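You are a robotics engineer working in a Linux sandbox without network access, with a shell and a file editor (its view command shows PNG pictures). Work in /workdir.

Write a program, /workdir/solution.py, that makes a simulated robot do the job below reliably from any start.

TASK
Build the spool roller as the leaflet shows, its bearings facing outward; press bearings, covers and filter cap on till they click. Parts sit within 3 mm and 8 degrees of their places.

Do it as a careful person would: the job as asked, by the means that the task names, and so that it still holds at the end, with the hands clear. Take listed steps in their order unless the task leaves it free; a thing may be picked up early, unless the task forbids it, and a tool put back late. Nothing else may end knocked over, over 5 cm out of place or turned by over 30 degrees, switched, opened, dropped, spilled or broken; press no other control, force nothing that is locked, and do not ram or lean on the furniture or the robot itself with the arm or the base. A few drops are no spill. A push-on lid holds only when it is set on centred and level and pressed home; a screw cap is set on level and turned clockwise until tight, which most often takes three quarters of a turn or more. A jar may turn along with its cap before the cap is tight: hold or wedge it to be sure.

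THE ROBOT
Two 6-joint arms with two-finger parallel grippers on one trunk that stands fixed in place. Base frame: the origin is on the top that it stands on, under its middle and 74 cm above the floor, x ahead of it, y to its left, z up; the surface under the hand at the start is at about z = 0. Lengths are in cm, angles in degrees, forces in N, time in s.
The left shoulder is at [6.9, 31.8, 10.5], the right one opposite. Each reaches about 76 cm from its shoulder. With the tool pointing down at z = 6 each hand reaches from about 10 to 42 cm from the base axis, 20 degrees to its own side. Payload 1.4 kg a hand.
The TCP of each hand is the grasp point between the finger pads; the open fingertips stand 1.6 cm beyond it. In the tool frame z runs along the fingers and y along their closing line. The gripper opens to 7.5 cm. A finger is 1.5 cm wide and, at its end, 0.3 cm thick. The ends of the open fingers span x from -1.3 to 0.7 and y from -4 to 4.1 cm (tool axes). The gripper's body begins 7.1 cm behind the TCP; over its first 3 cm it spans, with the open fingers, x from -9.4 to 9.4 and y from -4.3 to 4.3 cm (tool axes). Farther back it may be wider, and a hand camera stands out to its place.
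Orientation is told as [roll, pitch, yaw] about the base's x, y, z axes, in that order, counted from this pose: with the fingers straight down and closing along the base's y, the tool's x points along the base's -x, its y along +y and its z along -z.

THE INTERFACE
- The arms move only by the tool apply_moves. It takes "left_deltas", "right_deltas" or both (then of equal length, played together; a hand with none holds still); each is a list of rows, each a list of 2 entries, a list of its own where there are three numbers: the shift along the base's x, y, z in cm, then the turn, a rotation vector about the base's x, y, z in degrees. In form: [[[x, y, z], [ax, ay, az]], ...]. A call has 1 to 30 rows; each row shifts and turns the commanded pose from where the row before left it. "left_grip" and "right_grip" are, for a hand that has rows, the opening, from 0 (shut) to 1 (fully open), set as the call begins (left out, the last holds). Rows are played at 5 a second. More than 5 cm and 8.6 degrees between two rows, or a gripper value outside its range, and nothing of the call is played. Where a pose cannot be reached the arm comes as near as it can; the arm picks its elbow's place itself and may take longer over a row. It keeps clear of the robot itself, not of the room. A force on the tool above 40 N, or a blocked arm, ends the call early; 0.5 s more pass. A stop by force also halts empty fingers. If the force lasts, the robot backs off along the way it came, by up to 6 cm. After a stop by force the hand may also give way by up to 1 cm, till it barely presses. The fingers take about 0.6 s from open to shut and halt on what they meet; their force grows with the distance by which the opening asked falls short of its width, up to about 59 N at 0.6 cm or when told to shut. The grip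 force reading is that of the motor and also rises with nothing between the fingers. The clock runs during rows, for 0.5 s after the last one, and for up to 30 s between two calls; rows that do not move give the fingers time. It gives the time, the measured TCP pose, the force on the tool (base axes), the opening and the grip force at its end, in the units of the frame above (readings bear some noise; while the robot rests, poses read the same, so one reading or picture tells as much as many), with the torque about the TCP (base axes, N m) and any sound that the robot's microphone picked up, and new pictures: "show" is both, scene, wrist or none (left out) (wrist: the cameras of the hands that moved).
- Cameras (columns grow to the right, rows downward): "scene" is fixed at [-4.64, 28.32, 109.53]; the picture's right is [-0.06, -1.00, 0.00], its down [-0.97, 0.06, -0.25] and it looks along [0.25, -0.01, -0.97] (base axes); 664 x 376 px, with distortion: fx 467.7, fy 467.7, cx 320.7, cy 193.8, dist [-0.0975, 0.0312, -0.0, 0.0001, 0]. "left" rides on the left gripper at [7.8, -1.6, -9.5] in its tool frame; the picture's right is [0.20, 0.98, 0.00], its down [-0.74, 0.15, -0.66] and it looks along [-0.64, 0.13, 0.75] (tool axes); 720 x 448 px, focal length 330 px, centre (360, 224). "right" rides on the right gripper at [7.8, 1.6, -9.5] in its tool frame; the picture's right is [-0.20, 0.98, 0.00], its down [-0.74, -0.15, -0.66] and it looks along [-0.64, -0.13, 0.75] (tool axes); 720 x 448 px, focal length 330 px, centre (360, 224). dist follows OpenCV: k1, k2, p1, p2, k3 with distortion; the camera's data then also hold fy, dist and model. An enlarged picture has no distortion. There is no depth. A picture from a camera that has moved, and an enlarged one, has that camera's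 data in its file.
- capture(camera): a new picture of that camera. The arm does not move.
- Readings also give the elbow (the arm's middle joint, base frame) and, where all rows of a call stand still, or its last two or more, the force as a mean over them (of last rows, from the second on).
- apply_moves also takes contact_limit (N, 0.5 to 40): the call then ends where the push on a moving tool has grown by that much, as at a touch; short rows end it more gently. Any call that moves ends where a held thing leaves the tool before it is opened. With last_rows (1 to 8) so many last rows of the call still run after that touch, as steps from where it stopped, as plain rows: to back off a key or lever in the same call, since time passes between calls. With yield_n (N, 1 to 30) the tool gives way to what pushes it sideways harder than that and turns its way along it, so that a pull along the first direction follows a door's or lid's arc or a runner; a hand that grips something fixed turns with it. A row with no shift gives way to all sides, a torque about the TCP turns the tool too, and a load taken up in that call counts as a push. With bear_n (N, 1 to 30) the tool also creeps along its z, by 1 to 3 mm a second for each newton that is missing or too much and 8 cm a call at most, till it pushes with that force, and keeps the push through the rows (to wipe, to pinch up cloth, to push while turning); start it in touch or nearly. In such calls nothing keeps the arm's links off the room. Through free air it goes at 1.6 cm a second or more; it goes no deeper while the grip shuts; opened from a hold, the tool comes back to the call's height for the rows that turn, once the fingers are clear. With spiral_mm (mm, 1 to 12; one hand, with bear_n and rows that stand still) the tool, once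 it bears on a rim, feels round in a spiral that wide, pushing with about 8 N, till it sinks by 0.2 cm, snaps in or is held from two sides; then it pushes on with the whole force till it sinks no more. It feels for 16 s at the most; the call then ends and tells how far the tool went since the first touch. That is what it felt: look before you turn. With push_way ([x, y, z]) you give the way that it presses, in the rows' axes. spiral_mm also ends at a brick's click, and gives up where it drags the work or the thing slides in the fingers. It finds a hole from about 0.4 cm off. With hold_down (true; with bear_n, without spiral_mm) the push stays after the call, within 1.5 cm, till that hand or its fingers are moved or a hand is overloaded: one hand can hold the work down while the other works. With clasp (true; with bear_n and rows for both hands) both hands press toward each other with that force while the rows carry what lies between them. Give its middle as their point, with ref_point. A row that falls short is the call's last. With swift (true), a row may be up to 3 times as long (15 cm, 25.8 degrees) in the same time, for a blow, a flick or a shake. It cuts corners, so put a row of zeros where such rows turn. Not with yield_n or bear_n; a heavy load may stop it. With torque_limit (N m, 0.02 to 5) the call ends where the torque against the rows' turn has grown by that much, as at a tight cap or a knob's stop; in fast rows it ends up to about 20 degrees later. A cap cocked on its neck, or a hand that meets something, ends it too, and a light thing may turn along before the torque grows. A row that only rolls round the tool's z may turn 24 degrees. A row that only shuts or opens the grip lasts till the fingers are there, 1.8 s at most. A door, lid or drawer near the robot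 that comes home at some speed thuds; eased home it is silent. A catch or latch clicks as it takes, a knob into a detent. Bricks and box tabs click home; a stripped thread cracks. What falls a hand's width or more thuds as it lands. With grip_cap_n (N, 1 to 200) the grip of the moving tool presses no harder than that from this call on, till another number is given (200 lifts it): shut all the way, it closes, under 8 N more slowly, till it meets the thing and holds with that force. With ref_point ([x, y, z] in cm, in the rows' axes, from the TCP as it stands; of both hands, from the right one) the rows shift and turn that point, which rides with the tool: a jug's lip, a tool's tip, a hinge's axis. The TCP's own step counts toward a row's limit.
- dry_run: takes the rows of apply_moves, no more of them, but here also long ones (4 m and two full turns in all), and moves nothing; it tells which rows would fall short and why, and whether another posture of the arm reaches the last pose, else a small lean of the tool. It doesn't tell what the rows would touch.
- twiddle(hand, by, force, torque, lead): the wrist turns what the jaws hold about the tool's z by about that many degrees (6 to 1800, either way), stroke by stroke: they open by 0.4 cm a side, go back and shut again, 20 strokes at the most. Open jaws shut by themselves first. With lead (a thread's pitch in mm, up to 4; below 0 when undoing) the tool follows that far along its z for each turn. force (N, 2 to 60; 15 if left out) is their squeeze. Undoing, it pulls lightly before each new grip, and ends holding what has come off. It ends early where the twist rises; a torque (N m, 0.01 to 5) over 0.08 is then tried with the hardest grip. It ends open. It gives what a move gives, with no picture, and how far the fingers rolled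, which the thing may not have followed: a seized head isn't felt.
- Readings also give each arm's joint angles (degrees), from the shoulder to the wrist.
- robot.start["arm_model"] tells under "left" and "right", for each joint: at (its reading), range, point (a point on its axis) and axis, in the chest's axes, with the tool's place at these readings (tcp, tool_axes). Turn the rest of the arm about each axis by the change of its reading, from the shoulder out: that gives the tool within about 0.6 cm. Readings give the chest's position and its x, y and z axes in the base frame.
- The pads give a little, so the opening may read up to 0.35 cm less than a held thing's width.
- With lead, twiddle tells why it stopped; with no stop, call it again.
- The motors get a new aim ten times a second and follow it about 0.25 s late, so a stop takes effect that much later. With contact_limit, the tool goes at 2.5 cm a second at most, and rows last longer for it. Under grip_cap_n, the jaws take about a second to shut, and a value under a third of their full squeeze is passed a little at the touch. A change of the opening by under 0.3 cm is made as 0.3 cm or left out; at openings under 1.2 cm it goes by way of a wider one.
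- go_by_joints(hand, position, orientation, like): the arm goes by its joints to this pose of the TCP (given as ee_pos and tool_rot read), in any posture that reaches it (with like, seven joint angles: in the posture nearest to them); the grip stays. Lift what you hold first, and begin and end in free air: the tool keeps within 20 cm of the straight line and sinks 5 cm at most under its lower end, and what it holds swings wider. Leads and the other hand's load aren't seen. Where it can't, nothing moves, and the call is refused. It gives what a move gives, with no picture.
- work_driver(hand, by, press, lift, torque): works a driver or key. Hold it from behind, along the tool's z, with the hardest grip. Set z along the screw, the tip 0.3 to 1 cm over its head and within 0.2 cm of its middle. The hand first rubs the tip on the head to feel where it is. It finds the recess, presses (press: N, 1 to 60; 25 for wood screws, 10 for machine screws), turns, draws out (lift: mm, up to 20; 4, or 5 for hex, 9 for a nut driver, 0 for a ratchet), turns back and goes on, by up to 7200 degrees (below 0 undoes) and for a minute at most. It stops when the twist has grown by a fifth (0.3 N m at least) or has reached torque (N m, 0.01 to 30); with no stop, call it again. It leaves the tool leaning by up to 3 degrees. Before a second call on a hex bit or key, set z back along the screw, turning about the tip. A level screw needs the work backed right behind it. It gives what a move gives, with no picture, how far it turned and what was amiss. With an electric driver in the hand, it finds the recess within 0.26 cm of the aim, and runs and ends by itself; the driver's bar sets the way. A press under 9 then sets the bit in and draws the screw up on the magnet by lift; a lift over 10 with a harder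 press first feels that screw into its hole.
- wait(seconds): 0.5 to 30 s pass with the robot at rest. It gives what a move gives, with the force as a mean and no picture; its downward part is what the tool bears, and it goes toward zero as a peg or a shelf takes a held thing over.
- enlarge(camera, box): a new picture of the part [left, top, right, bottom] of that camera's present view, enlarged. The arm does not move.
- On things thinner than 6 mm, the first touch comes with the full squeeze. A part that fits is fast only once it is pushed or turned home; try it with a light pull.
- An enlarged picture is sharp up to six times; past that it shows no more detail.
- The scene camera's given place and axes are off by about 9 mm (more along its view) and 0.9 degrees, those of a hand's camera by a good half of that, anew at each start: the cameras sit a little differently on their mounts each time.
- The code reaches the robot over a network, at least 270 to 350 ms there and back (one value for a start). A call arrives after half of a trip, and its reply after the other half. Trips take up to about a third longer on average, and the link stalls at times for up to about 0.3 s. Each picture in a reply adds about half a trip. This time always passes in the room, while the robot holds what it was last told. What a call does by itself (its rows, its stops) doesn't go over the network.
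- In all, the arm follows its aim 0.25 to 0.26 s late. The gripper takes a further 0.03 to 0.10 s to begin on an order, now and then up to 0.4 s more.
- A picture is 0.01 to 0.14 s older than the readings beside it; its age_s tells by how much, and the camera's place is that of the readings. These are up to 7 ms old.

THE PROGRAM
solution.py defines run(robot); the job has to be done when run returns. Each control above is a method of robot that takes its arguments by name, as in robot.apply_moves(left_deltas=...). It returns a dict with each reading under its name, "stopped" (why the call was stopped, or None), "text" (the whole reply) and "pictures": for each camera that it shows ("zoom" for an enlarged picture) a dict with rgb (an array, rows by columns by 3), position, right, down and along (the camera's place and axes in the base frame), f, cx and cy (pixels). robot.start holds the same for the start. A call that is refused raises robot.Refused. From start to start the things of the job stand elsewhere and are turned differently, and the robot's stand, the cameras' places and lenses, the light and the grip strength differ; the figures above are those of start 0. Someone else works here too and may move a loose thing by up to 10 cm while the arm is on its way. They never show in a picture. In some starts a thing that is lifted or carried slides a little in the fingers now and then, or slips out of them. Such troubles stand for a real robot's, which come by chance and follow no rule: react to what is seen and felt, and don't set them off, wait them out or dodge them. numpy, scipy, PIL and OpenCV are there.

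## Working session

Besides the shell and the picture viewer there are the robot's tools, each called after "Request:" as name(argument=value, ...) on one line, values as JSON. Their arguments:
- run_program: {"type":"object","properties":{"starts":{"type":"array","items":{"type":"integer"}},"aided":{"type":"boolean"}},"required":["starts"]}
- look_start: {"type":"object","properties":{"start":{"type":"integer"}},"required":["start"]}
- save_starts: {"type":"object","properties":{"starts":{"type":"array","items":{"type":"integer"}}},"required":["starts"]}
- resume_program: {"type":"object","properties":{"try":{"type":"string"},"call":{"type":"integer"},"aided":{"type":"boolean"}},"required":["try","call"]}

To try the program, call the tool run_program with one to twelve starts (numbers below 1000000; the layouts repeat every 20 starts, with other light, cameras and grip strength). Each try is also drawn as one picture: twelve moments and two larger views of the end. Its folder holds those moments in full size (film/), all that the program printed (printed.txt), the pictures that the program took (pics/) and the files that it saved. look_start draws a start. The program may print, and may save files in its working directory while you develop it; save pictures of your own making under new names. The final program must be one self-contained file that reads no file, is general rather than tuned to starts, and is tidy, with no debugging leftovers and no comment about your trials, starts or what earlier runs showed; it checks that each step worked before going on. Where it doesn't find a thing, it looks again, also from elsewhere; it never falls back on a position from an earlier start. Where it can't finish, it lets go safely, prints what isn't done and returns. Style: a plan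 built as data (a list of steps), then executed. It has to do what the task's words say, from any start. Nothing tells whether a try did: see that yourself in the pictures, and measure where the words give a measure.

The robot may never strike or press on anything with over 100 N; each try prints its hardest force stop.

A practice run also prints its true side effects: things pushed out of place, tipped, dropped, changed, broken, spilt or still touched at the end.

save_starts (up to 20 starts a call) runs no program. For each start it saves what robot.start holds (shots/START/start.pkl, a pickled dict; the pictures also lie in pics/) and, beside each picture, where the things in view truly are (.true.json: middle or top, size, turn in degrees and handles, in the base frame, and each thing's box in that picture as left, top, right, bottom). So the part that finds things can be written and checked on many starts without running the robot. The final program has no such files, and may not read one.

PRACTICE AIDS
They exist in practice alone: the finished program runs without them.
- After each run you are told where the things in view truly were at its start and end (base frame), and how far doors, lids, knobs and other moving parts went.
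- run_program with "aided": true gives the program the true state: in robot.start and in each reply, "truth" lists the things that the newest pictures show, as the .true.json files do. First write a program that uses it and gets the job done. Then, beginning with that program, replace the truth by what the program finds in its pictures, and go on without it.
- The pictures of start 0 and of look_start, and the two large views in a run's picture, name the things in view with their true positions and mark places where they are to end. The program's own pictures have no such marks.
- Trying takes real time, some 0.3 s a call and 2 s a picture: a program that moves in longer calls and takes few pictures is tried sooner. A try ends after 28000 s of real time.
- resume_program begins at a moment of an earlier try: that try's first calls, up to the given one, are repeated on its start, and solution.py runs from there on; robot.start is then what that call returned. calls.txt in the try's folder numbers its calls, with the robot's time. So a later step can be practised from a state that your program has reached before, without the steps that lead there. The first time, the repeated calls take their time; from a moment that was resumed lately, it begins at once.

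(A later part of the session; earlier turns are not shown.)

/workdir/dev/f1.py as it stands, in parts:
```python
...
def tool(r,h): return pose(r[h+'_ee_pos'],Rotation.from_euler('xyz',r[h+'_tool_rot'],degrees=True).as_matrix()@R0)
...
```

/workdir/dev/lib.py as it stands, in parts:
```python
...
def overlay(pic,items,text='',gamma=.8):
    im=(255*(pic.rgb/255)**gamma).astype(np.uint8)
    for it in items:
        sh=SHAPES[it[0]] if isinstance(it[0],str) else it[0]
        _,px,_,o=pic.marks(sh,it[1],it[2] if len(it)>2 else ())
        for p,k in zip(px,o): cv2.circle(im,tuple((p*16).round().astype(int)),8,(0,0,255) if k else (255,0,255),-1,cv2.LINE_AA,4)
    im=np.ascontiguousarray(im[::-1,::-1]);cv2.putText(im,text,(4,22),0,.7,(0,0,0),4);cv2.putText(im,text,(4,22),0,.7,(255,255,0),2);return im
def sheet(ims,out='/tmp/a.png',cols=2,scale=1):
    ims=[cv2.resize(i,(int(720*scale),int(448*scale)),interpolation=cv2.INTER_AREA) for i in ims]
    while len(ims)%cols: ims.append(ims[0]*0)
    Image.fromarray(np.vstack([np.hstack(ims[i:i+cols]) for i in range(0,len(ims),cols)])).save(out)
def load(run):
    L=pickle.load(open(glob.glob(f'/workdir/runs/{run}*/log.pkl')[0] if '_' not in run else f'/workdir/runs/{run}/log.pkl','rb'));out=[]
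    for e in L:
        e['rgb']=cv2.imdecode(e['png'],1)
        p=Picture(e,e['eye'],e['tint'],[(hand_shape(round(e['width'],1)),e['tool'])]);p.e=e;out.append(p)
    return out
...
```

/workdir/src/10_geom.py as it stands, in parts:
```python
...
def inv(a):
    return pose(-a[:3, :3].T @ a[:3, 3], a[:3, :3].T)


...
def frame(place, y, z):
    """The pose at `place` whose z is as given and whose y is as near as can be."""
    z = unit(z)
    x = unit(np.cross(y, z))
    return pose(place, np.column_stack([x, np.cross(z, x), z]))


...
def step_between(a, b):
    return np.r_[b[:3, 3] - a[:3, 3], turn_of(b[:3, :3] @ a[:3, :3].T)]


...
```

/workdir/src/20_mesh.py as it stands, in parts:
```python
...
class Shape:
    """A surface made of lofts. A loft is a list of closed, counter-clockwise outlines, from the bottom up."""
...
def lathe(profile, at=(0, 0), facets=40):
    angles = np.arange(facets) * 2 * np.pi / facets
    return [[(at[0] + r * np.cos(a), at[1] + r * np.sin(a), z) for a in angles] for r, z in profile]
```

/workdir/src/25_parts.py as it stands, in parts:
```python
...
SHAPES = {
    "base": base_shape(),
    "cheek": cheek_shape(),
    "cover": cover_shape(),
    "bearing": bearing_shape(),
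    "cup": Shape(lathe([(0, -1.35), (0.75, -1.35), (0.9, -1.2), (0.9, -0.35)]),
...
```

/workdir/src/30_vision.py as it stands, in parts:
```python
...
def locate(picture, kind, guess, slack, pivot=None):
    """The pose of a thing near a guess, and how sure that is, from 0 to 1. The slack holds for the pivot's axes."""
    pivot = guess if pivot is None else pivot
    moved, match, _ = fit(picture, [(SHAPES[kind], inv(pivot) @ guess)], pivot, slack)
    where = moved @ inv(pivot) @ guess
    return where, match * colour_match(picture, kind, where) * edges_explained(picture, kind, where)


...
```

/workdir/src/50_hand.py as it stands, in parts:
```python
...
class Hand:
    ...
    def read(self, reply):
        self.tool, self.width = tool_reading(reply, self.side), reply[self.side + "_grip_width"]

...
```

```bash
cd /workdir && cat src/80_mount.py dev/x_log.py dev/x_t8.py dev/f.sh dev/ck.py dev/build.sh; ls dev runs
```

```text
# ---------------------------------------------------------------- putting a part in its place

class Fitter:
    """Does one step of the plan, with the left hand."""

    def __init__(self, bench, step):
        self.bench, self.step, self.hand, self.fit = bench, step, bench.hands["left"], FITS[step.kind]

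    @property
    def seat(self):
        """The part's place. A cheek has play in its slot, and its pins move with it."""
        seat, cheek = self.step.seat, self.step.cheek
        if cheek:
            moved = self.bench.fitted[cheek.name].where @ inv(cheek.seat) @ seat
            seat = frame(moved[:3, 3], moved[:3, 1], seat[:3, 2])
        return self.bench.base @ seat

    @property
    def outward(self):
        return self.seat[:3, 1 if self.step.kind == "cheek" else 2]

    def tool_for(self, distance):
        """The pose of the hand that has the load this far out from its seat."""
        seat = nearest_alike(self.step.kind, self.seat, self.upright @ self.hand.held)
        return pose(distance * self.outward) @ seat @ inv(self.hand.held)

    def distance(self):
        return ((self.hand.tool @ self.hand.held)[:3, 3] - self.seat[:3, 3]) @ self.outward

    def sight(self, slack=(0.3, 2)):
        """Finds anew where the base is, and all that is on it."""
        hand = self.hand
        picture = hand.look().behind([(SHAPES[self.step.kind], hand.tool @ hand.held)] if hand.load else [])
        if not self.bench.find_base(picture, slack):
            raise Setback("the base is not where it was")

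    def come_near(self):
        hand, distance = self.hand, self.fit.touch + 1.1
        hand.other.park()
        for _ in range(3):
            cost, self.upright = mounting(self.bench, self.step, GRASPS[self.step.kind][hand.grasp])
            hand.travel(pose(3.5 * Z) @ self.tool_for(distance))
            self.sight((1.2, 4))
            if size((hand.tool - self.tool_for(distance))[:2, 3]) < 3:
                break
        sight_held(hand)
        if not sits_well(hand):
            raise Setback(f"the {self.step.kind} has slid in the fingers")
        hand.way_back = [pose(3.5 * Z) @ self.tool_for(distance), self.tool_for(distance)]
        hand.glide(pose(2 * Z) @ self.tool_for(distance))
        hand.glide(self.tool_for(distance), 0.7)
        self.sight()

    def line_up(self, offset):
        """Brings the load to just short of where it first touches."""
        hand, distance = self.hand, self.fit.touch + 0.35
        for _ in range(4):
            hand.settle(pose(offset) @ self.tool_for(distance), 0.08)
            self.sight()
            if size(np.cross((hand.tool - self.tool_for(distance))[:3, 3] - offset, self.outward)) < 0.12:
                break

    def is_in(self):
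        if self.distance() > self.fit.near + 0.1:
            return False
        self.sight()
        aside = np.cross((self.hand.tool - self.tool_for(0))[:3, 3], self.outward)
        return self.distance() < self.fit.near and size(aside) < 0.8

    def feel_in(self):
        """Pushes the load lightly toward its seat and circles a little. What the camera tells least well is how far
        away things are, so further tries are spread along its view."""
        hand, outward = self.hand, self.outward
        view = self.seat[:3, 3] - (hand.tool @ hand.lens.eye)[:3, 3]
        across = unit(view - (view @ outward) * outward)
        for offset in (0, 0.25, -0.25, 0.5, -0.5):
            self.line_up(offset * across)
            start = hand.aim
            centre = pose((self.fit.aim - self.distance()) * outward) @ start
            hand.glide(centre, 0.2)
            for radius in (0, 0.25, 0.4):
                if radius:
                    hand.play([nudged(centre, np.r_[radius * turn(a * outward) @ across,
                                                    5 * radius * np.sin(np.radians(2 * a)) * outward])
                               for a in range(0, 390, 30)] + [centre] * 2)
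                if self.is_in():
                    return
            hand.glide(start, 0.4)
            self.sight()
        raise Setback(f"the {self.step.name} does not go in")

    def release(self):
        hand, step = self.hand, self.step
        where = pose(max(self.distance(), 0) * self.outward) @ self.seat if step.cheek else self.seat
        hand.glide(pose(((hand.tool - hand.aim)[:3, 3] @ self.outward) * self.outward) @ hand.aim)
        self.bench.fitted[step.name] = Thing(step.kind, inv(self.bench.base) @ where)
        let_go(hand, hand.width + (0.5 if step.cheek else 1.2))

    def put_in(self):
        fetch(self.bench, self.step)
        self.come_near()
        self.feel_in()
        self.release()

    def over(self, height, outward=0.0):
        """The pose of the hand with its finger ends this far over the part's seat and this far outward of it."""
        up = self.bench.base[:3, 2]
        return frame(self.seat[:3, 3] + height * up + outward * self.outward, self.upright[:3, 1], -up) @ pose(-TIP)

    def hover(self, height, outward, yaws, opening):
        """Goes to over the part, in the handiest of these yaws, and looks."""
        hand = self.hand
        hand.other.park()
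        for slack in ((1.2, 4), (0.3, 2)):
            tools = [self.bench.base @ pointing_down(self.step.seat[:3, 3] + height * Z, yaw) for yaw in yaws]
            self.upright = min(tools, key=lambda tool: reach_cost("left", tool) + angle(tool[:3, 0], hand.tool[:3, 0]) / 20)
            hand.travel(self.over(height + slack[1], outward), opening)
            self.sight(slack)
        hand.way_back = [self.over(height + 4, outward)]

    def pinch(self, attempt):
        """Squeezes part and cheek together: a cover by its rib, a bearing with a finger's end resting on the pin."""
        hand, is_bearing = self.hand, self.step.kind == "bearing"
        height, outward, width = (0.6, -0.05, 1.33) if is_bearing else (-0.3, -0.15, 2.6)
        self.hover(0.7, outward, (-90, 90), width + 2.1)
        hand.settle(self.over(height, outward), 0.12)
        if is_bearing:
            hand.glide(pose(-0.2 * self.outward) @ hand.aim, opening=width + 0.32)
            hand.glide(backed(hand.aim, -0.6 - 0.2 * (attempt % 3)), 0.2)
        hand.grip(0)
        squeezed = hand.width
        hand.grip(width + 1.5)
        hand.back_out()
        if squeezed < width - 0.4:
            self.lose()

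    def push_down(self, height, force):
        """Presses with the shut fingers on the part's top, which is this high over its seat's middle."""
        hand = self.hand
        self.hover(height, 0, (0,), 0.3)
        hand.settle(self.over(height + 0.9), 0.1)
        self.sight()
        hand.settle(self.over(height + 0.6), 0.1)
        hand.play([hand.aim] * 15, bear_n=force)
        hand.back_out()

    def lose(self):
        thing = self.bench.fitted.pop(self.step.name)
        self.bench.loose.append(Thing(thing.kind, pose(self.seat[:3, 3] * [1, 1, 0] + Z)))
        raise Setback(f"the {self.step.name} has fallen off")

# ======== DEV LOGGING
import pickle,time,traceback
np.set_printoptions(precision=2,suppress=True,linewidth=200)
LOG=[];OUT=open('log.txt','w')
def say(*a): print(*a,file=OUT);OUT.flush()
_look=Hand.look
def look(self,*a,**k):
    p=_look(self,*a,**k);p.n=len(LOG)
    LOG.append(dict(png=cv2.imencode('.png',p.rgb.astype(np.uint8))[1],f=p.focal,cx=p.centre[0]+.5,cy=p.centre[1]+.5,eye=p.eye,tint=p.tint,side=self.side,tool=self.tool,width=self.width,other=self.other.tool,owidth=self.other.width,fits=[],truth=[t for t in self.robot.last.get('truth',[]) if 'corners' not in t],held=self.load and (self.load.kind,self.held,self.grasp)))
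    say('  pic',p.n,self.side,'f %.0f'%p.focal);return p
Hand.look=look
_fit=fit
NAME={id(v):k for k,v in SHAPES.items()}
def fit(p,parts,guess,slack,plays=(),back=None):
    r=_fit(p,parts,guess,slack,plays,back);parts=r.parts;names=[NAME.get(id(s),'hand') for s,_ in parts]
    if hasattr(p,'n') and not QUIET:
        LOG[p.n]['fits'].append(([(n,at) for n,(_,at) in zip(names,parts)],guess,r[0],r[1],slack))
        LOG[p.n].setdefault('final',[]).extend((n,r[0]@at) for n,(_,at) in zip(names,parts) if n!='hand')
        say('   fit','+'.join(n[:3] for n in names),'match %.2f'%r[1],'at',r[0][:3,3],'moved',step_between(guess,r[0]))
    return r
_play=Hand.play
def play(self,aims,*a,**k):
    try:
        _play(self,aims,*a,**k);r=self.robot.last
    except Setback as e:
        say('  SETBACK in play',e,EXTRA(self.robot.last));raise
    say(' #%d t%.0f'%(self.robot.n,r['clock']),self.side[0],len(aims),a,k,self.tool[:3,3],'err',step_between(self.aim,self.tool)[:3],'F',np.array(r[self.side+'_contact_force']),'w',self.width,r[self.side+'_grasp_force'],EXTRA(r));return r
Hand.play=play
def EXTRA(r): return ' | '.join(x for x in r['text'].split('\n') if not x.startswith(('left_','right_','chest','clock','truth','left joints allow','right joints allow')))[:500]
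class Spy:
    def __init__(s,r): s.r=r;s.n=0;s.start=r.start;s.Refused=r.Refused;s.last=r.start
    def __getattr__(s,k):
        f=getattr(s.r,k)
        def g(**a):
            s.n+=1;s.last=f(**a);return s.last
        return g
def logged(f):
    def run(robot):
        try: f(Spy(robot))
        except Exception: traceback.print_exc(file=OUT)
        finally: pickle.dump(LOG,open('log.pkl','wb'));pickle.dump(CHECK,open('check.pkl','wb'));OUT.flush()
    return run
def _final(name):
    f=globals()[name]
    def g(picture,kind,*a,**k):
        QUIET.append(1)
        try: r=f(picture,kind,*a,**k)
        finally: QUIET.pop()
        if not QUIET:
            if r[1]>.15 or name!='identify': LOG[picture.n].setdefault('final',[]).append((kind,r[0]))
            if r[1]>.15 or name!='identify': say('   '+name,kind,'sure %.2f'%r[1],'at',r[0][:3,3],'tilt %.0f'%angle(r[0][:3,2],Z),*(['moved',step_between(a[0],r[0])] if name!='identify' else []))
        return r
    globals()[name]=g
QUIET=[]
for _n in ('identify','follow','locate'): _final(_n)
import io,base64,zlib
CHECK={}
class _P(pickle.Pickler):
    def persistent_id(s,o):
        if isinstance(o,Spy): return 'robot'
        if isinstance(o,type) and globals().get(o.__name__) is o and o.__name__ in('Bench','Hand','Thing','Picture','Grasp','Step','Box'): return o.__name__
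        if isinstance(o,np.ndarray) and o.size>100000: return 'none'
def checkpoint(bench,tag=''):
    f=io.BytesIO();_P(f).dump(bench);CHECK[bench.robot.n]=base64.b64encode(zlib.compress(f.getvalue())).decode();say('===== CHECKPOINT',bench.robot.n,tag)
def restore(robot,n,text):
    class U(pickle.Unpickler):
        def persistent_load(s,k): return robot if k=='robot' else None if k=='none' else globals()[k]
    robot.n=n;return U(io.BytesIO(zlib.decompress(base64.b64decode(text)))).load()
RESUME=None
def true(robot,*names,near=None):
    r=robot.capture(camera='left');say('TRUE',[(t['name'][-5:],t['centre'],t.get('tilt'),t.get('yaw')) for t in r['truth'] if any(t['name'].endswith(n) for n in names) and (near is None or size(np.array(t['centre'])-near)<9)])
def _wrap(owner,name,before=None,after=None):
    f=owner[name] if isinstance(owner,dict) else getattr(owner,name)
    def g(*a,**k):
        if before: before(*a)
        r=f(*a,**k)
        if after: after(r,*a)
        return r
    owner.__setitem__(name,g) if isinstance(owner,dict) else setattr(owner,name,g)
TB=[None]
def terr(b,kind,rel):
    T=b.robot.last.get('truth',[])
    for t in T:
        if t['name']=='roller base': TB[0]=pose(np.array(t['centre'])*[1,1,0],turn((t['yaw']+90)*Z))
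    c=apply(rel,{'cheek':(0,-.85,.7),'cover':(0,0,.44)}.get(kind,(0,0,0)))
    return TB[0] is not None and min([apply(inv(TB[0]),t['centre'])-c for t in T if t['name'].endswith(kind)],key=size,default=None)
def attempt(b,f,n=3):
    for k in range(n):
        try: return f()
        except (Setback,b.robot.Refused) as e:
            say('RETRY',e)
            for h in b.hands.values(): h.back_out()
    raise Setback('gave up')
G=globals()
_wrap(G,'plan_route',lambda *a:CPU.append(time.process_time()),lambda r,kind,*a:say('ROUTE',kind,r and [(s[0],n,GRASPS[kind][n].name) for s,n in r],'cpu %.0f'%(time.process_time()-CPU.pop())))
CPU=[]
_wrap(G,'take',lambda h,t,n,s:say('TAKE',h.side,t.kind,GRASPS[t.kind][n].name,t.place))
_wrap(G,'sight_held',None,lambda r,h:say('HELD',h.side,'slip',step_between(inv(GRASPS[h.load.kind][h.grasp].tool),h.held)))
_wrap(G,'set_down',lambda h:say('SETDOWN',h.side))
_wrap(Fitter,'sight',None,lambda r,f,*a:f.hand.load and say('OFF',(inv(f.seat)@f.hand.tool@f.hand.held)[:3,3],step_between(f.tool_for(0),f.hand.tool)[3:],'true-est',terr(f.bench,f.step.kind,inv(f.bench.base)@f.hand.tool@f.hand.held)))
_wrap(Fitter,'come_near',lambda f:checkpoint(f.bench,'in hand '+f.step.name))
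_wrap(Fitter,'feel_in',lambda f:say('FEEL'),lambda r,f:checkpoint(f.bench,'is in '+f.step.name))
_init=Setback.__init__
def _si(s,*a): _init(s,*a);say('SETBACK',*a)
Setback.__init__=_si
@logged
def run(robot):
    b=restore(robot,*RESUME);L=b.hands['left']
    T=lambda:true(robot,'cheek','cover','cup','plug','cap',near=L.tool[:3,3])
    st=PLAN[4];f=Fitter(b,st);f.pinch(0);T();b.fitted[st.name].where=b.fitted[NEAR.name].where@inv(NEAR.seat)@st.seat
    Fitter(b,NEAR).push_down(1.6,4);T()
    for st in PLAN[8:]:
        checkpoint(b,'begin '+st.name)
        f=Fitter(b,st);attempt(b,f.put_in);T();L.look(apply(f.seat,SHAPES[st.kind].corners),1.5)
    checkpoint(b,'press');f.push_down(1.2,28);T();L.look(apply(f.seat,SHAPES[st.kind].corners),1.5)
#!/bin/bash
# f.sh RUN [from] [extra pattern]
/workdir/dev/tl.sh $1 "${2:-.}" ${W:-170} | grep -E "^(=====|ROUTE|SETB|SETD|OFF|FEEL|TRUE|[A-Za-z]*Error${3:+|$3})|heard" | sed 's/^ #\([0-9]*\) .* w /#\1 w /'
import sys,glob,pickle
f=glob.glob(f'/workdir/runs/{sys.argv[1]}*/check.pkl')[0];C=pickle.load(open(f,'rb'));n=int(sys.argv[2])
open('/workdir/dev/x_ck.py','w').write(f'RESUME=({n},{C[n]!r})\n')
#!/bin/bash
# usage: build.sh [extra dev files...]
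cd /workdir; cat src/*.py "$@" > solution.py; python -c "import ast;ast.parse(open('solution.py').read())"; wc -l solution.py
dev:
base.py
build.sh
cal.py
cal_finger.py
ck.py
ed.py
f.sh
f1.py
f2.py
lg.sh
lib.py
meas.py
mont.py
mshow.py
show.py
t_asm.py
t_hand.py
t_id.py
t_meet.py
t_own.py
t_pair.py
t_route.py
t_surv.py
tl.sh
x_ck.py
x_log.py
x_survey.py
x_t1.py
x_t2.py
x_t3.py
x_t4.py
x_t5.py
x_t6.py
x_t7.py
x_t8.py

runs:
002_start4
003_start4
004_start4
005_start3
006_start1
007_start1
007_start12
007_start15
007_start16
007_start19
007_start7
007_start8
007_start9
008_start9
009_start9
010_start9
011_start9
012_start9
013_start9
014_start9
015_start9
016_start9
017_start0
017_start2
017_start5
018_start0
019_start0
019_start2
019_start3
019_start5
020_start0
020_start3
020_start5
021_start0
```

```bash
cd /workdir && cat dev/mshow.py dev/lib.py dev/tl.sh dev/ed.py dev/t_route.py; dev/tl.sh 021_start0 "begin felt" 200 | tail -40; python dev/mshow.py 3 .66 021s0:-7,-6,-5,-4,-3,-2
```

```text
# mshow.py cols scale RUN:n,n ...
exec(open('/workdir/dev/lib.py').read())
ims=[]
for a in sys.argv[3:]:
  run,ns=a.split(':');P=load(run.replace('s','_start'))
  for n in map(int,ns.split(',')):
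    p=P[n];best={}
    for k,w in p.e.get('final',[]):
        best={key:v for key,v in best.items() if v[0]!=k or size(v[1][:3,3]-w[:3,3])>1.5};best[len(best),id(w)]=(k,w)
    its=list(best.values())
    ims.append(overlay(p,[(k,w,[(SHAPES[k2],inv(w)@w2) for k2,w2 in its if w2 is not w]) for k,w in its],'%s %d %s'%(run,n%len(P),p.e['side'][0])))
sheet(ims,cols=int(sys.argv[1]),scale=float(sys.argv[2]))
import glob,pickle,json,time,sys
for _f in sorted(glob.glob('/workdir/src/[1-8]*.py')): exec(compile(open(_f).read(),_f,'exec'))
from PIL import Image
np.set_printoptions(precision=2,suppress=True,linewidth=170)
MNT={'left':pose((7.8,-1.61,-9.49),turn((-34.31,-27.95,74.71))),'right':pose((7.79,1.61,-9.5),turn((-29.46,-36.23,96.83)))}
def rd(r,h): return pose(r[h+'_ee_pos'],Rotation.from_euler('xyz',r[h+'_tool_rot'],degrees=True).as_matrix()@np.diag([-1.,1,-1]))
def shot(path):
    j=json.load(open(path+'.json'));j['rgb']=np.array(Image.open(path+'.png').convert('RGB'));return j
def eye_of(j): return pose(j['position'],Rotation.from_matrix(np.column_stack([j['right'],j['down'],j['along']])).as_matrix())
def overlay(pic,items,text='',gamma=.8):
    im=(255*(pic.rgb/255)**gamma).astype(np.uint8)
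    for it in items:
        sh=SHAPES[it[0]] if isinstance(it[0],str) else it[0]
        _,px,_,o=pic.marks(sh,it[1],it[2] if len(it)>2 else ())
        for p,k in zip(px,o): cv2.circle(im,tuple((p*16).round().astype(int)),8,(0,0,255) if k else (255,0,255),-1,cv2.LINE_AA,4)
    im=np.ascontiguousarray(im[::-1,::-1]);cv2.putText(im,text,(4,22),0,.7,(0,0,0),4);cv2.putText(im,text,(4,22),0,.7,(255,255,0),2);return im
def sheet(ims,out='/tmp/a.png',cols=2,scale=1):
    ims=[cv2.resize(i,(int(720*scale),int(448*scale)),interpolation=cv2.INTER_AREA) for i in ims]
    while len(ims)%cols: ims.append(ims[0]*0)
    Image.fromarray(np.vstack([np.hstack(ims[i:i+cols]) for i in range(0,len(ims),cols)])).save(out)
def load(run):
    L=pickle.load(open(glob.glob(f'/workdir/runs/{run}*/log.pkl')[0] if '_' not in run else f'/workdir/runs/{run}/log.pkl','rb'));out=[]
    for e in L:
        e['rgb']=cv2.imdecode(e['png'],1)
        p=Picture(e,e['eye'],e['tint'],[(hand_shape(round(e['width'],1)),e['tool'])]);p.e=e;out.append(p)
    return out
def truth(s):
    T={}
    for f in glob.glob(f'/workdir/shots/{s%20}/pics/*.true.json'):
        for t in json.load(open(f))['things']: T[(t['name'],tuple(np.round(t['centre'])))]=t
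    return list(T.values())
import io,base64,zlib
def bench_at(run,n):
    class U(pickle.Unpickler):
        def persistent_load(s,k): return None if k in('robot','none') else globals()[k]
    return U(io.BytesIO(zlib.decompress(base64.b64decode(pickle.load(open(f'/workdir/runs/{run}/check.pkl','rb'))[n])))).load()
#!/bin/bash
# tl.sh RUN [from-pattern]
f=$(ls -d /workdir/runs/$1*/ | tail -1)log.txt
sed -n "/${2:-.}/,\$p" $f | sed "s/  */ /g; s/ () {}//; s/{'grip_cap_n': \([0-9]*\)}/cap\1/; s/\[ /[/g; s/ \]/]/g; s/\b0\././g" | cut -c1-${3:-200}
def sub(f,a,b,n=1):
    f='/workdir/'+f;s=open(f).read();assert s.count(a)>=1,(f,a);open(f,'w').write(s.replace(a,b) if n==0 else s.replace(a,b,n))
def between(f,a,b,new):
    f='/workdir/'+f;s=open(f).read();i=s.index(a);j=s.index(b,i) if b else len(s);open(f,'w').write(s[:i]+new+s[j:])
exec(open('/workdir/dev/lib.py').read())
class B(Bench):
    def __init__(s,bx,by): s.base=pose((bx,by,0));s.loose=[];s.fitted={st.name:Thing(st.kind,st.seat) for st in PLAN[:8]};s.paper={k:[48] for k in range(0,11)};s.surveyed=True
def test(kind,place,yaw,tilt,bx=23.8,by=16,step=None):
    b=B(bx,by);st=step or [s for s in PLAN if s.kind==kind][-1];t=Thing(kind,pose(place,turn(yaw*Z)@turn(tilt*X)));t0=time.time()
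    mc=lru_cache(None)(lambda side,n:mounting(b,st,GRASPS[kind][n])[0] if side=='left' else np.inf)
    S=picks_for(b,t);r=plan_route(kind,S,lambda h:0,lambda h:mc(*h[-1]),b.boxes(t));G=GRASPS[kind]
    print(kind,place,yaw,tilt,len(S),r and [(s[0],n,G[n].name) for s,n in r],r and ['gap %.2f z %.0f c %.0f'%(hands_fit(G[a[1]],G[c[1]]),*(lambda m:(m[0][2,3],m[1]))(find_meeting(kind,{a[0]:G[a[1]],c[0]:G[c[1]]},b.boxes()))) for a,c in zip(r,r[1:])],'%.0fs'%(time.time()-t0))
if __name__=='__main__':
    test('cheek',(30,45,2),30,0);test('cheek',(40,55,2),200,10,step=PLAN[0])
    test('cover',(33,-10,2),30,0);test('cover',(39,9,2),70,0);test('bearing',(24,0,2),0,0);test('bearing',(20,34,1),0,0);test('bearing',(14,20,1),30,90)
    for k in ('cup','plug','cap'):
        test(k,(30,50,2),0,0);test(k,(30,50,2),50,90);test(k,(20,50,2),0,180)
    test('cup',(30,60,1.4),200,60);test('cap',(40,55,2),130,25)
 locate plug sure .20 at [42.01 49.74 5.42] tilt 1 moved [.08 .03 -.01 .09 -.13 -.11]
 locate plug sure .24 at [41.92 49.51 5.7] tilt 1 moved [-.02 -.21 .27 -.28 .74 .18]
 locate plug sure .24 at [41.93 49.5 5.73] tilt 1 moved [-.01 -.22 .29 -.16 .75 .09]
 locate plug sure .24 at [41.92 49.5 5.71] tilt 1 moved [.14 -.46 .23 -13.05 -7.19 .36]
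 locate plug sure .24 at [41.91 49.52 5.68] tilt 1 moved [-.18 .05 .21 12.45 8.58 -.08]
 locate plug sure .24 at [41.93 49.49 5.73] tilt 1 moved [.33 -.77 .08 -29.9 -17.65 .39]
 locate plug sure .24 at [41.91 49.53 5.66] tilt 2 moved [-.38 .37 .03 29.32 18.95 -.58]
SETBACK the plug does not show in the left hand
RETRY the plug does not show in the left hand
 pic 25 left f 1433
 locate plug sure .19 at [42.01 49.74 5.42] tilt 1 moved [.07 .03 -.01 .11 -.17 -.1]
 locate plug sure .26 at [41.91 49.52 5.67] tilt 1 moved [-.03 -.19 .23 -.36 .67 -.06]
 locate plug sure .26 at [41.92 49.52 5.68] tilt 1 moved [-.02 -.2 .25 -.36 .71 -.2]
 locate plug sure .26 at [41.91 49.52 5.68] tilt 1 moved [.13 -.44 .2 -13.08 -7.2 .07]
 locate plug sure .18 at [41.93 49.81 5.21] tilt 2 moved [-.16 .35 -.26 12.01 6.63 -.01]
 locate plug sure .17 at [41.84 49.84 5.35] tilt 9 moved [.24 -.43 -.3 -20.66 -13.35 -.12]
 locate plug sure .25 at [41.91 49.53 5.66] tilt 1 moved [-.37 .37 .03 29.33 18.95 -.57]
SETBACK the plug does not show in the left hand
RETRY the plug does not show in the left hand
 pic 26 left f 1433
 locate plug sure .19 at [42.02 49.74 5.42] tilt 1 moved [.08 .02 -.01 .05 -.07 -.09]
 locate plug sure .25 at [41.91 49.51 5.69] tilt 1 moved [-.02 -.2 .25 -.32 .69 -.01]
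 locate plug sure .24 at [41.92 49.51 5.69] tilt 1 moved [-.02 -.2 .26 -.31 .69 .13]
 locate plug sure .24 at [41.92 49.51 5.7] tilt 1 moved [.14 -.45 .22 -13.03 -7.21 .37]
 locate plug sure .24 at [41.91 49.53 5.65] tilt 1 moved [-.19 .07 .19 12.36 8.51 -.24]
 locate plug sure .24 at [41.92 49.51 5.71] tilt 1 moved [.33 -.76 .06 -29.94 -17.71 .45]
 locate plug sure .25 at [41.91 49.52 5.68] tilt 1 moved [-.37 .36 .05 29.43 19.01 -.44]
SETBACK the plug does not show in the left hand
RETRY the plug does not show in the left hand
SETBACK gave up
Traceback (most recent call last):
 File "solution.py", line 1656, in run
 try: f(Spy(robot))
 ~^^^^^^^^^^^^
 File "solution.py", line 1732, in run
 f=Fitter(b,st);attempt(b,f.put_in);T();L.look(apply(f.seat,SHAPES[st.kind].corners),1.5)
 ~~~~~~~^^^^^^^^^^^^
 File "solution.py", line 1710, in attempt
 raise Setback('gave up')
<run_path>.Setback: gave up
```

View /tmp/a.png

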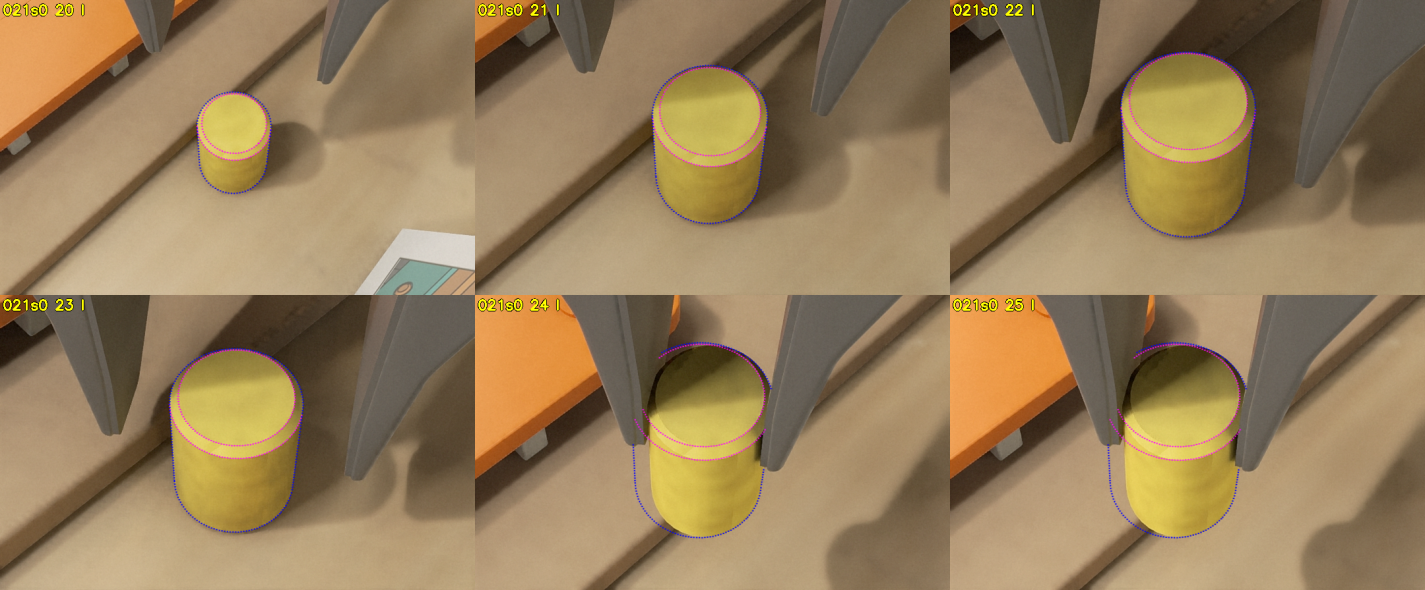

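```bash
cd /workdir && dev/tl.sh 021_start0 "begin felt" 200 | grep -vE "locate|identify|  *fit" | head -50
```

```text
===== CHECKPOINT 319 begin felt plug
 #320 t532 l 22 (1.5,) {} [42.12 47.49 10.91] err [.03 -.23 -.09] F [-.1 .1 .] w 1.54 .1 
 pic 18 left f 330
 pic 19 left f 1839
ROUTE plug [('l', 8, 'mount')] cpu 7
TAKE left plug mount [42.05 49.66 1.07]
 #323 t543 l 3 (3.4,) {} [42.06 49.78 7.79] err [.07 -.02 .17] F [.1 -.4 .4] w 3.44 .2 
 pic 20 left f 946
 follow plug sure .83 at [41.97 49.65 1.19] tilt 1 moved [-.08 -. .11 .11 -.17 -1.03]
 #325 t545 l 4 [41.83 49.73 5.38] err [-.08 -.03 -.05] F [.1 .1 1.6] w 3.44 .1 
 pic 21 left f 1306
 follow plug sure .82 at [41.95 49.66 1.23] tilt 1 moved [-.02 . .04 -.09 -.04 -.01]
 #327 t548 l 4 [41.89 49.82 3.39] err [-.02 .09 .11] F [.3 . .6] w 3.44 .1 
 #328 t549 l 2 [41.83 49.68 3.12] err [-.1 .04 -.04] F [.5 .2 -.2] w 3.44 .2 
 #329 t550 l 2 [41.9 49.7 3.01] err [-.11 .01 -.31] F [-.2 -.1 .] w 3.44 .0 
 #330 t551 l 2 [41.94 49.75 3.15] err [-.08 .03 -.44] F [.1 .7 -1.7] w 3.44 .1 
 pic 22 left f 1354
 follow plug sure .80 at [41.98 49.68 1.28] tilt 1 moved [.02 .03 .06 .03 -.05 .43]
 #332 t553 l 2 [41.96 49.76 3.28] err [-.05 .03 -.49] F [.7 . -.9] w 3.44 .1 
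 pic 23 left f 1354
 follow plug sure .80 at [41.97 49.68 1.3] tilt 1 moved [-. -.01 .02 -.06 .11 .2]
 #334 t556 l 2 (0,) cap7 [41.97 49.68 3.44] err [-.04 -.05 -.33] F [.8 .2 -.2] w 1.68 4.7 
 #335 t558 l 6 [41.94 49.72 7.57] err [-.07 -.01 -.7] F [.1 .6 -.1] w 1.68 5.2 
 pic 24 left f 1433
SETBACK the plug does not show in the left hand
RETRY the plug does not show in the left hand
 pic 25 left f 1433
SETBACK the plug does not show in the left hand
RETRY the plug does not show in the left hand
 pic 26 left f 1433
SETBACK the plug does not show in the left hand
RETRY the plug does not show in the left hand
SETBACK gave up
Traceback (most recent call last):
 File "solution.py", line 1656, in run
 try: f(Spy(robot))
 ~^^^^^^^^^^^^
 File "solution.py", line 1732, in run
 f=Fitter(b,st);attempt(b,f.put_in);T();L.look(apply(f.seat,SHAPES[st.kind].corners),1.5)
 ~~~~~~~^^^^^^^^^^^^
 File "solution.py", line 1710, in attempt
 raise Setback('gave up')
<run_path>.Setback: gave up
```

```bash
cd /workdir && dev/tl.sh 021_start0 . 330 | grep -vE "locate|identify" | head -48; cat runs/021_start0/printed.txt | tail -40 | cut -c1-200; ls runs/021_start0 start0 start0/pics
```

```text
 #261 t428 l 2 (4.7,) {} [25.03 28.39 10.6] err [-.2 -.1 -.19] F [.2 -.7 -.3] w 4.73 .0 
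 pic 0 left f 330
 fit bas+che+bea+bea+cov match .81 at [28.28 24.94 .01] moved [-.11 -.25 -.12 2.28 .28 .33]
 #263 t430 l 2 (4.7,) {} [24.84 28.04 8.9] err [-.05 .03 .07] F [1.9 1.5 .2] w 4.73 .0 
 pic 1 left f 330
 fit bas+che+bea+bea+cov match .79 at [28.4 25.02 -.05] moved [.13 .08 -.05 -.31 -.15 .1]
 #265 t432 l 5 [24.92 28.02 6.03] err [-.01 -.07 .18] F [-.2 -.1 .7] w 4.73 .0 
 #266 t434 l 2 [24.93 28.08 5.7] err [-.01 -.08 .02] F [2.1 -.3 -.1] w 4.73 .0 
 #267 t435 l 2 [24.93 28.13 5.75] err [-.01 -.04 -.08] F [.8 .5 .6] w 4.73 .0 
 #268 t441 l 2 (0,) cap200 [24.92 28.15 5.77] err [-.02 -.02 -.06] F [.4 .3 -.1] w 2.66 58.8 heard: snap
 #269 t442 l 2 (4.1,) cap200 [24.91 28.14 5.77] err [-.03 -.03 -.06] F [.9 -.4 .1] w 4.14 .1 
 #270 t445 l 8 [24.96 28.07 10.64] err [-.06 .03 -.21] F [.7 .8 .] w 4.14 .1 
TRUE [('cheek', [25.5, 28.8, 3.4], 93, -90.0), ('cover', [24.4, 28.8, 4.1], 93, -90.0)]
 #272 t449 l 14 (.3,) {} [26.29 27.82 11.53] err [-.12 .03 .08] F [-.2 .5 .3] w .31 .0 
 pic 2 left f 330
 fit bas+che+bea+bea+cov match .78 at [28.4 25.49 .01] moved [-. .47 .06 -1.87 .19 -.54]
 fit bas+che+bea+bea+cov match .24 at [28.67 24.69 -.97] moved [.26 1.78 -.97 2.18 -1.47 .63]
 fit bas+che+bea+bea+cov match .55 at [28.22 23.23 .25] moved [-.2 .33 .25 -.78 2.36 .05]
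 fit bas+che+bea+bea+cov match .43 at [58.91 15.47 -.44] moved [.63 -.36 -.44 -3.67 5.01 -.23]
 fit bas+che+bea+bea+cov match .43 at [57.62 16.38 .98] moved [-.67 .54 .98 -11.26 -1.34 .94]
 #274 t452 l 2 (.3,) {} [26.66 28.63 9.5] err [.22 .02 .08] F [1. -.5 .1] w .31 .1 
 pic 3 left f 330
 fit bas+che+bea+bea+cov match .75 at [28.51 25.61 .04] moved [.1 .12 .03 .02 -.26 .39]
 fit bas+che+bea+bea+cov match .77 at [28.5 25.62 .05] moved [.09 1.8 .05 -1.56 .94 -.11]
 fit bas+che+bea+bea+cov match .28 at [28.55 25.69 .02] moved [.14 1.86 .02 -2.9 .08 -.3]
 fit bas+che+bea+bea+cov match .45 at [60.31 9.28 -.15] moved [.27 -.19 -.15 -4.95 2.26 .02]
 fit bas+che+bea+bea+cov match .29 at [60.04 9.43 -.17] moved [. -.05 -.17 -1.37 -.59 .56]
 #276 t454 l 3 [26.57 28.78 8.42] err [.11 .03 .09] F [-.1 .3 .2] w .31 .1 
 #277 t456 l 2 [26.4 28.78 8.11] err [.05 .06 -.13] F [1. -.4 .2] w .31 .1 
 #278 t457 l 2 [26.36 28.77 8.17] err [-.06 .08 -.3] F [.6 .5 -.6] w .31 .1 
 #279 t458 l 2 [26.47 28.68 8.31] err [-.05 .01 -.32] F [-.2 .4 -1.1] w .31 .1 
 pic 4 left f 330
 fit bas+che+bea+bea+cov match .74 at [28.44 25.53 .03] moved [-.06 -.1 -.02 .19 .02 -.05]
 fit bas+che+bea+bea+cov match .25 at [28.46 22.62 -.27] moved [.06 .41 -.27 -.48 -.52 .01]
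 fit bas+che+bea+bea+cov match .57 at [28.28 23.95 .26] moved [-.13 1.74 .26 -1.61 2.41 -.32]
 fit bas+che+bea+bea+cov match .51 at [59.82 9.24 .32] moved [-.46 .21 .32 -8.36 3.15 -.14]
 fit bas+che+bea+bea+cov match .28 at [60.17 9.04 .01] moved [-.1 .01 .01 -3.11 -1.9 .8]
 #281 t461 l 2 [26.44 28.61 8.26] err [-.01 . -.08] F [1. .6 1.3] w .31 .0 
 #282 t462 l 2 [26.32 28.61 8.09] err [-.09 -.01 -.01] F [1.4 1.2 1.1] w .31 .1 
 #283 t463 l 2 [26.35 28.62 8.07] err [-.14 -.01 .03] F [-.4 -.4 -.2] w .31 .0 
 #284 t467 l 15 () {'bear_n': 4} [26.46 28.63 7.43] err [-.03 . -.61] F [-.9 .2 6.4] w .31 .0 
 #285 t469 l 6 [26.38 28.76 9.95] err [-.13 -.07 -1.48] F [.3 -.4 .3] w .31 .0 
TRUE [('cheek', [25.5, 28.8, 3.4], 93, -90.0), ('cover', [24.4, 28.8, 4.1], 93, -90.0)]
===== CHECKPOINT 286 begin filter cup
 #287 t473 l 13 (1.5,) {} [39.47 59.04 9.72] err [-.09 -. -1.08] F [.6 .1 .3] w 1.51 .1 
 pic 5 left f 330
 fit bas+che+bea+bea+cov match .00 at [28.44 25.53 .03] moved [. . . . . .]
 fit bas+che+bea+bea+cov match .26 at [81.44 55.59 .14] moved [-.02 -1.7 .14 -2.95 1.32 4.09]
runs/021_start0:
calls.txt
check.pkl
film
film.png
log.pkl
log.txt
pics
printed.txt
solution.py

start0:
pics

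start0/pics:
000_left.json
000_left.png
000_right.json
000_right.png
000_scene.json
000_scene.png
```

```bash
cd /workdir && cat > /tmp/t.py <<'E'
exec(open('/workdir/dev/lib.py').read())
P=load('021_start0');p=P[24];e=p.e;held=e['held'][1];tool=e['tool']
g=tool@frame(held[:3,3],Y,held[:3,2]);ims=[]
lens=inv(tool)@p.eye
pads=tool@frame(Z,Y,(Z-lens[:3,3])*[1,0,1])
for sx,sy,sz in [(1,.84,1),(1.04,.84,1.04),(1.08,.84,1),(1,.87,1),(1.04,.87,1.04),(1.08,.87,1.08)]:
    SHAPES['plug']=Shape(np.array(lathe([(0, -1.25), (0.87, -1.25), (1, -1.12), (1, 1.12), (0.87, 1.25), (0, 1.25)]))*[sx,sy,sz],paint='plug')
    w,s=locate(p,'plug',g,(0.15,0.04,0,1,0,1),pads);print(sx,sy,sz,round(s,2),step_between(g,w));ims.append(overlay(p,[('plug',w)]))
sheet(ims[:2],cols=2,scale=1)
E
python /tmp/t.py
```

```text
1 0.84 1 0.37 [ 0.01  0.01  0.    0.03 -0.04  0.57]
1.04 0.84 1.04 0.24 [ 0.03 -0.03 -0.02  0.08 -0.12  0.4 ]
1.08 0.84 1 0.21 [-0.01 -0.06 -0.03 -0.42  0.67 -1.09]
1 0.87 1 0.46 [-0.01 -0.01 -0.   -0.03  0.02 -1.69]
1.04 0.87 1.04 0.27 [ 0.01 -0.05 -0.03 -0.28  0.45 -0.65]
1.08 0.87 1.08 0.2 [ 0.04 -0.08 -0.06 -0.31  0.5  -0.27]
```

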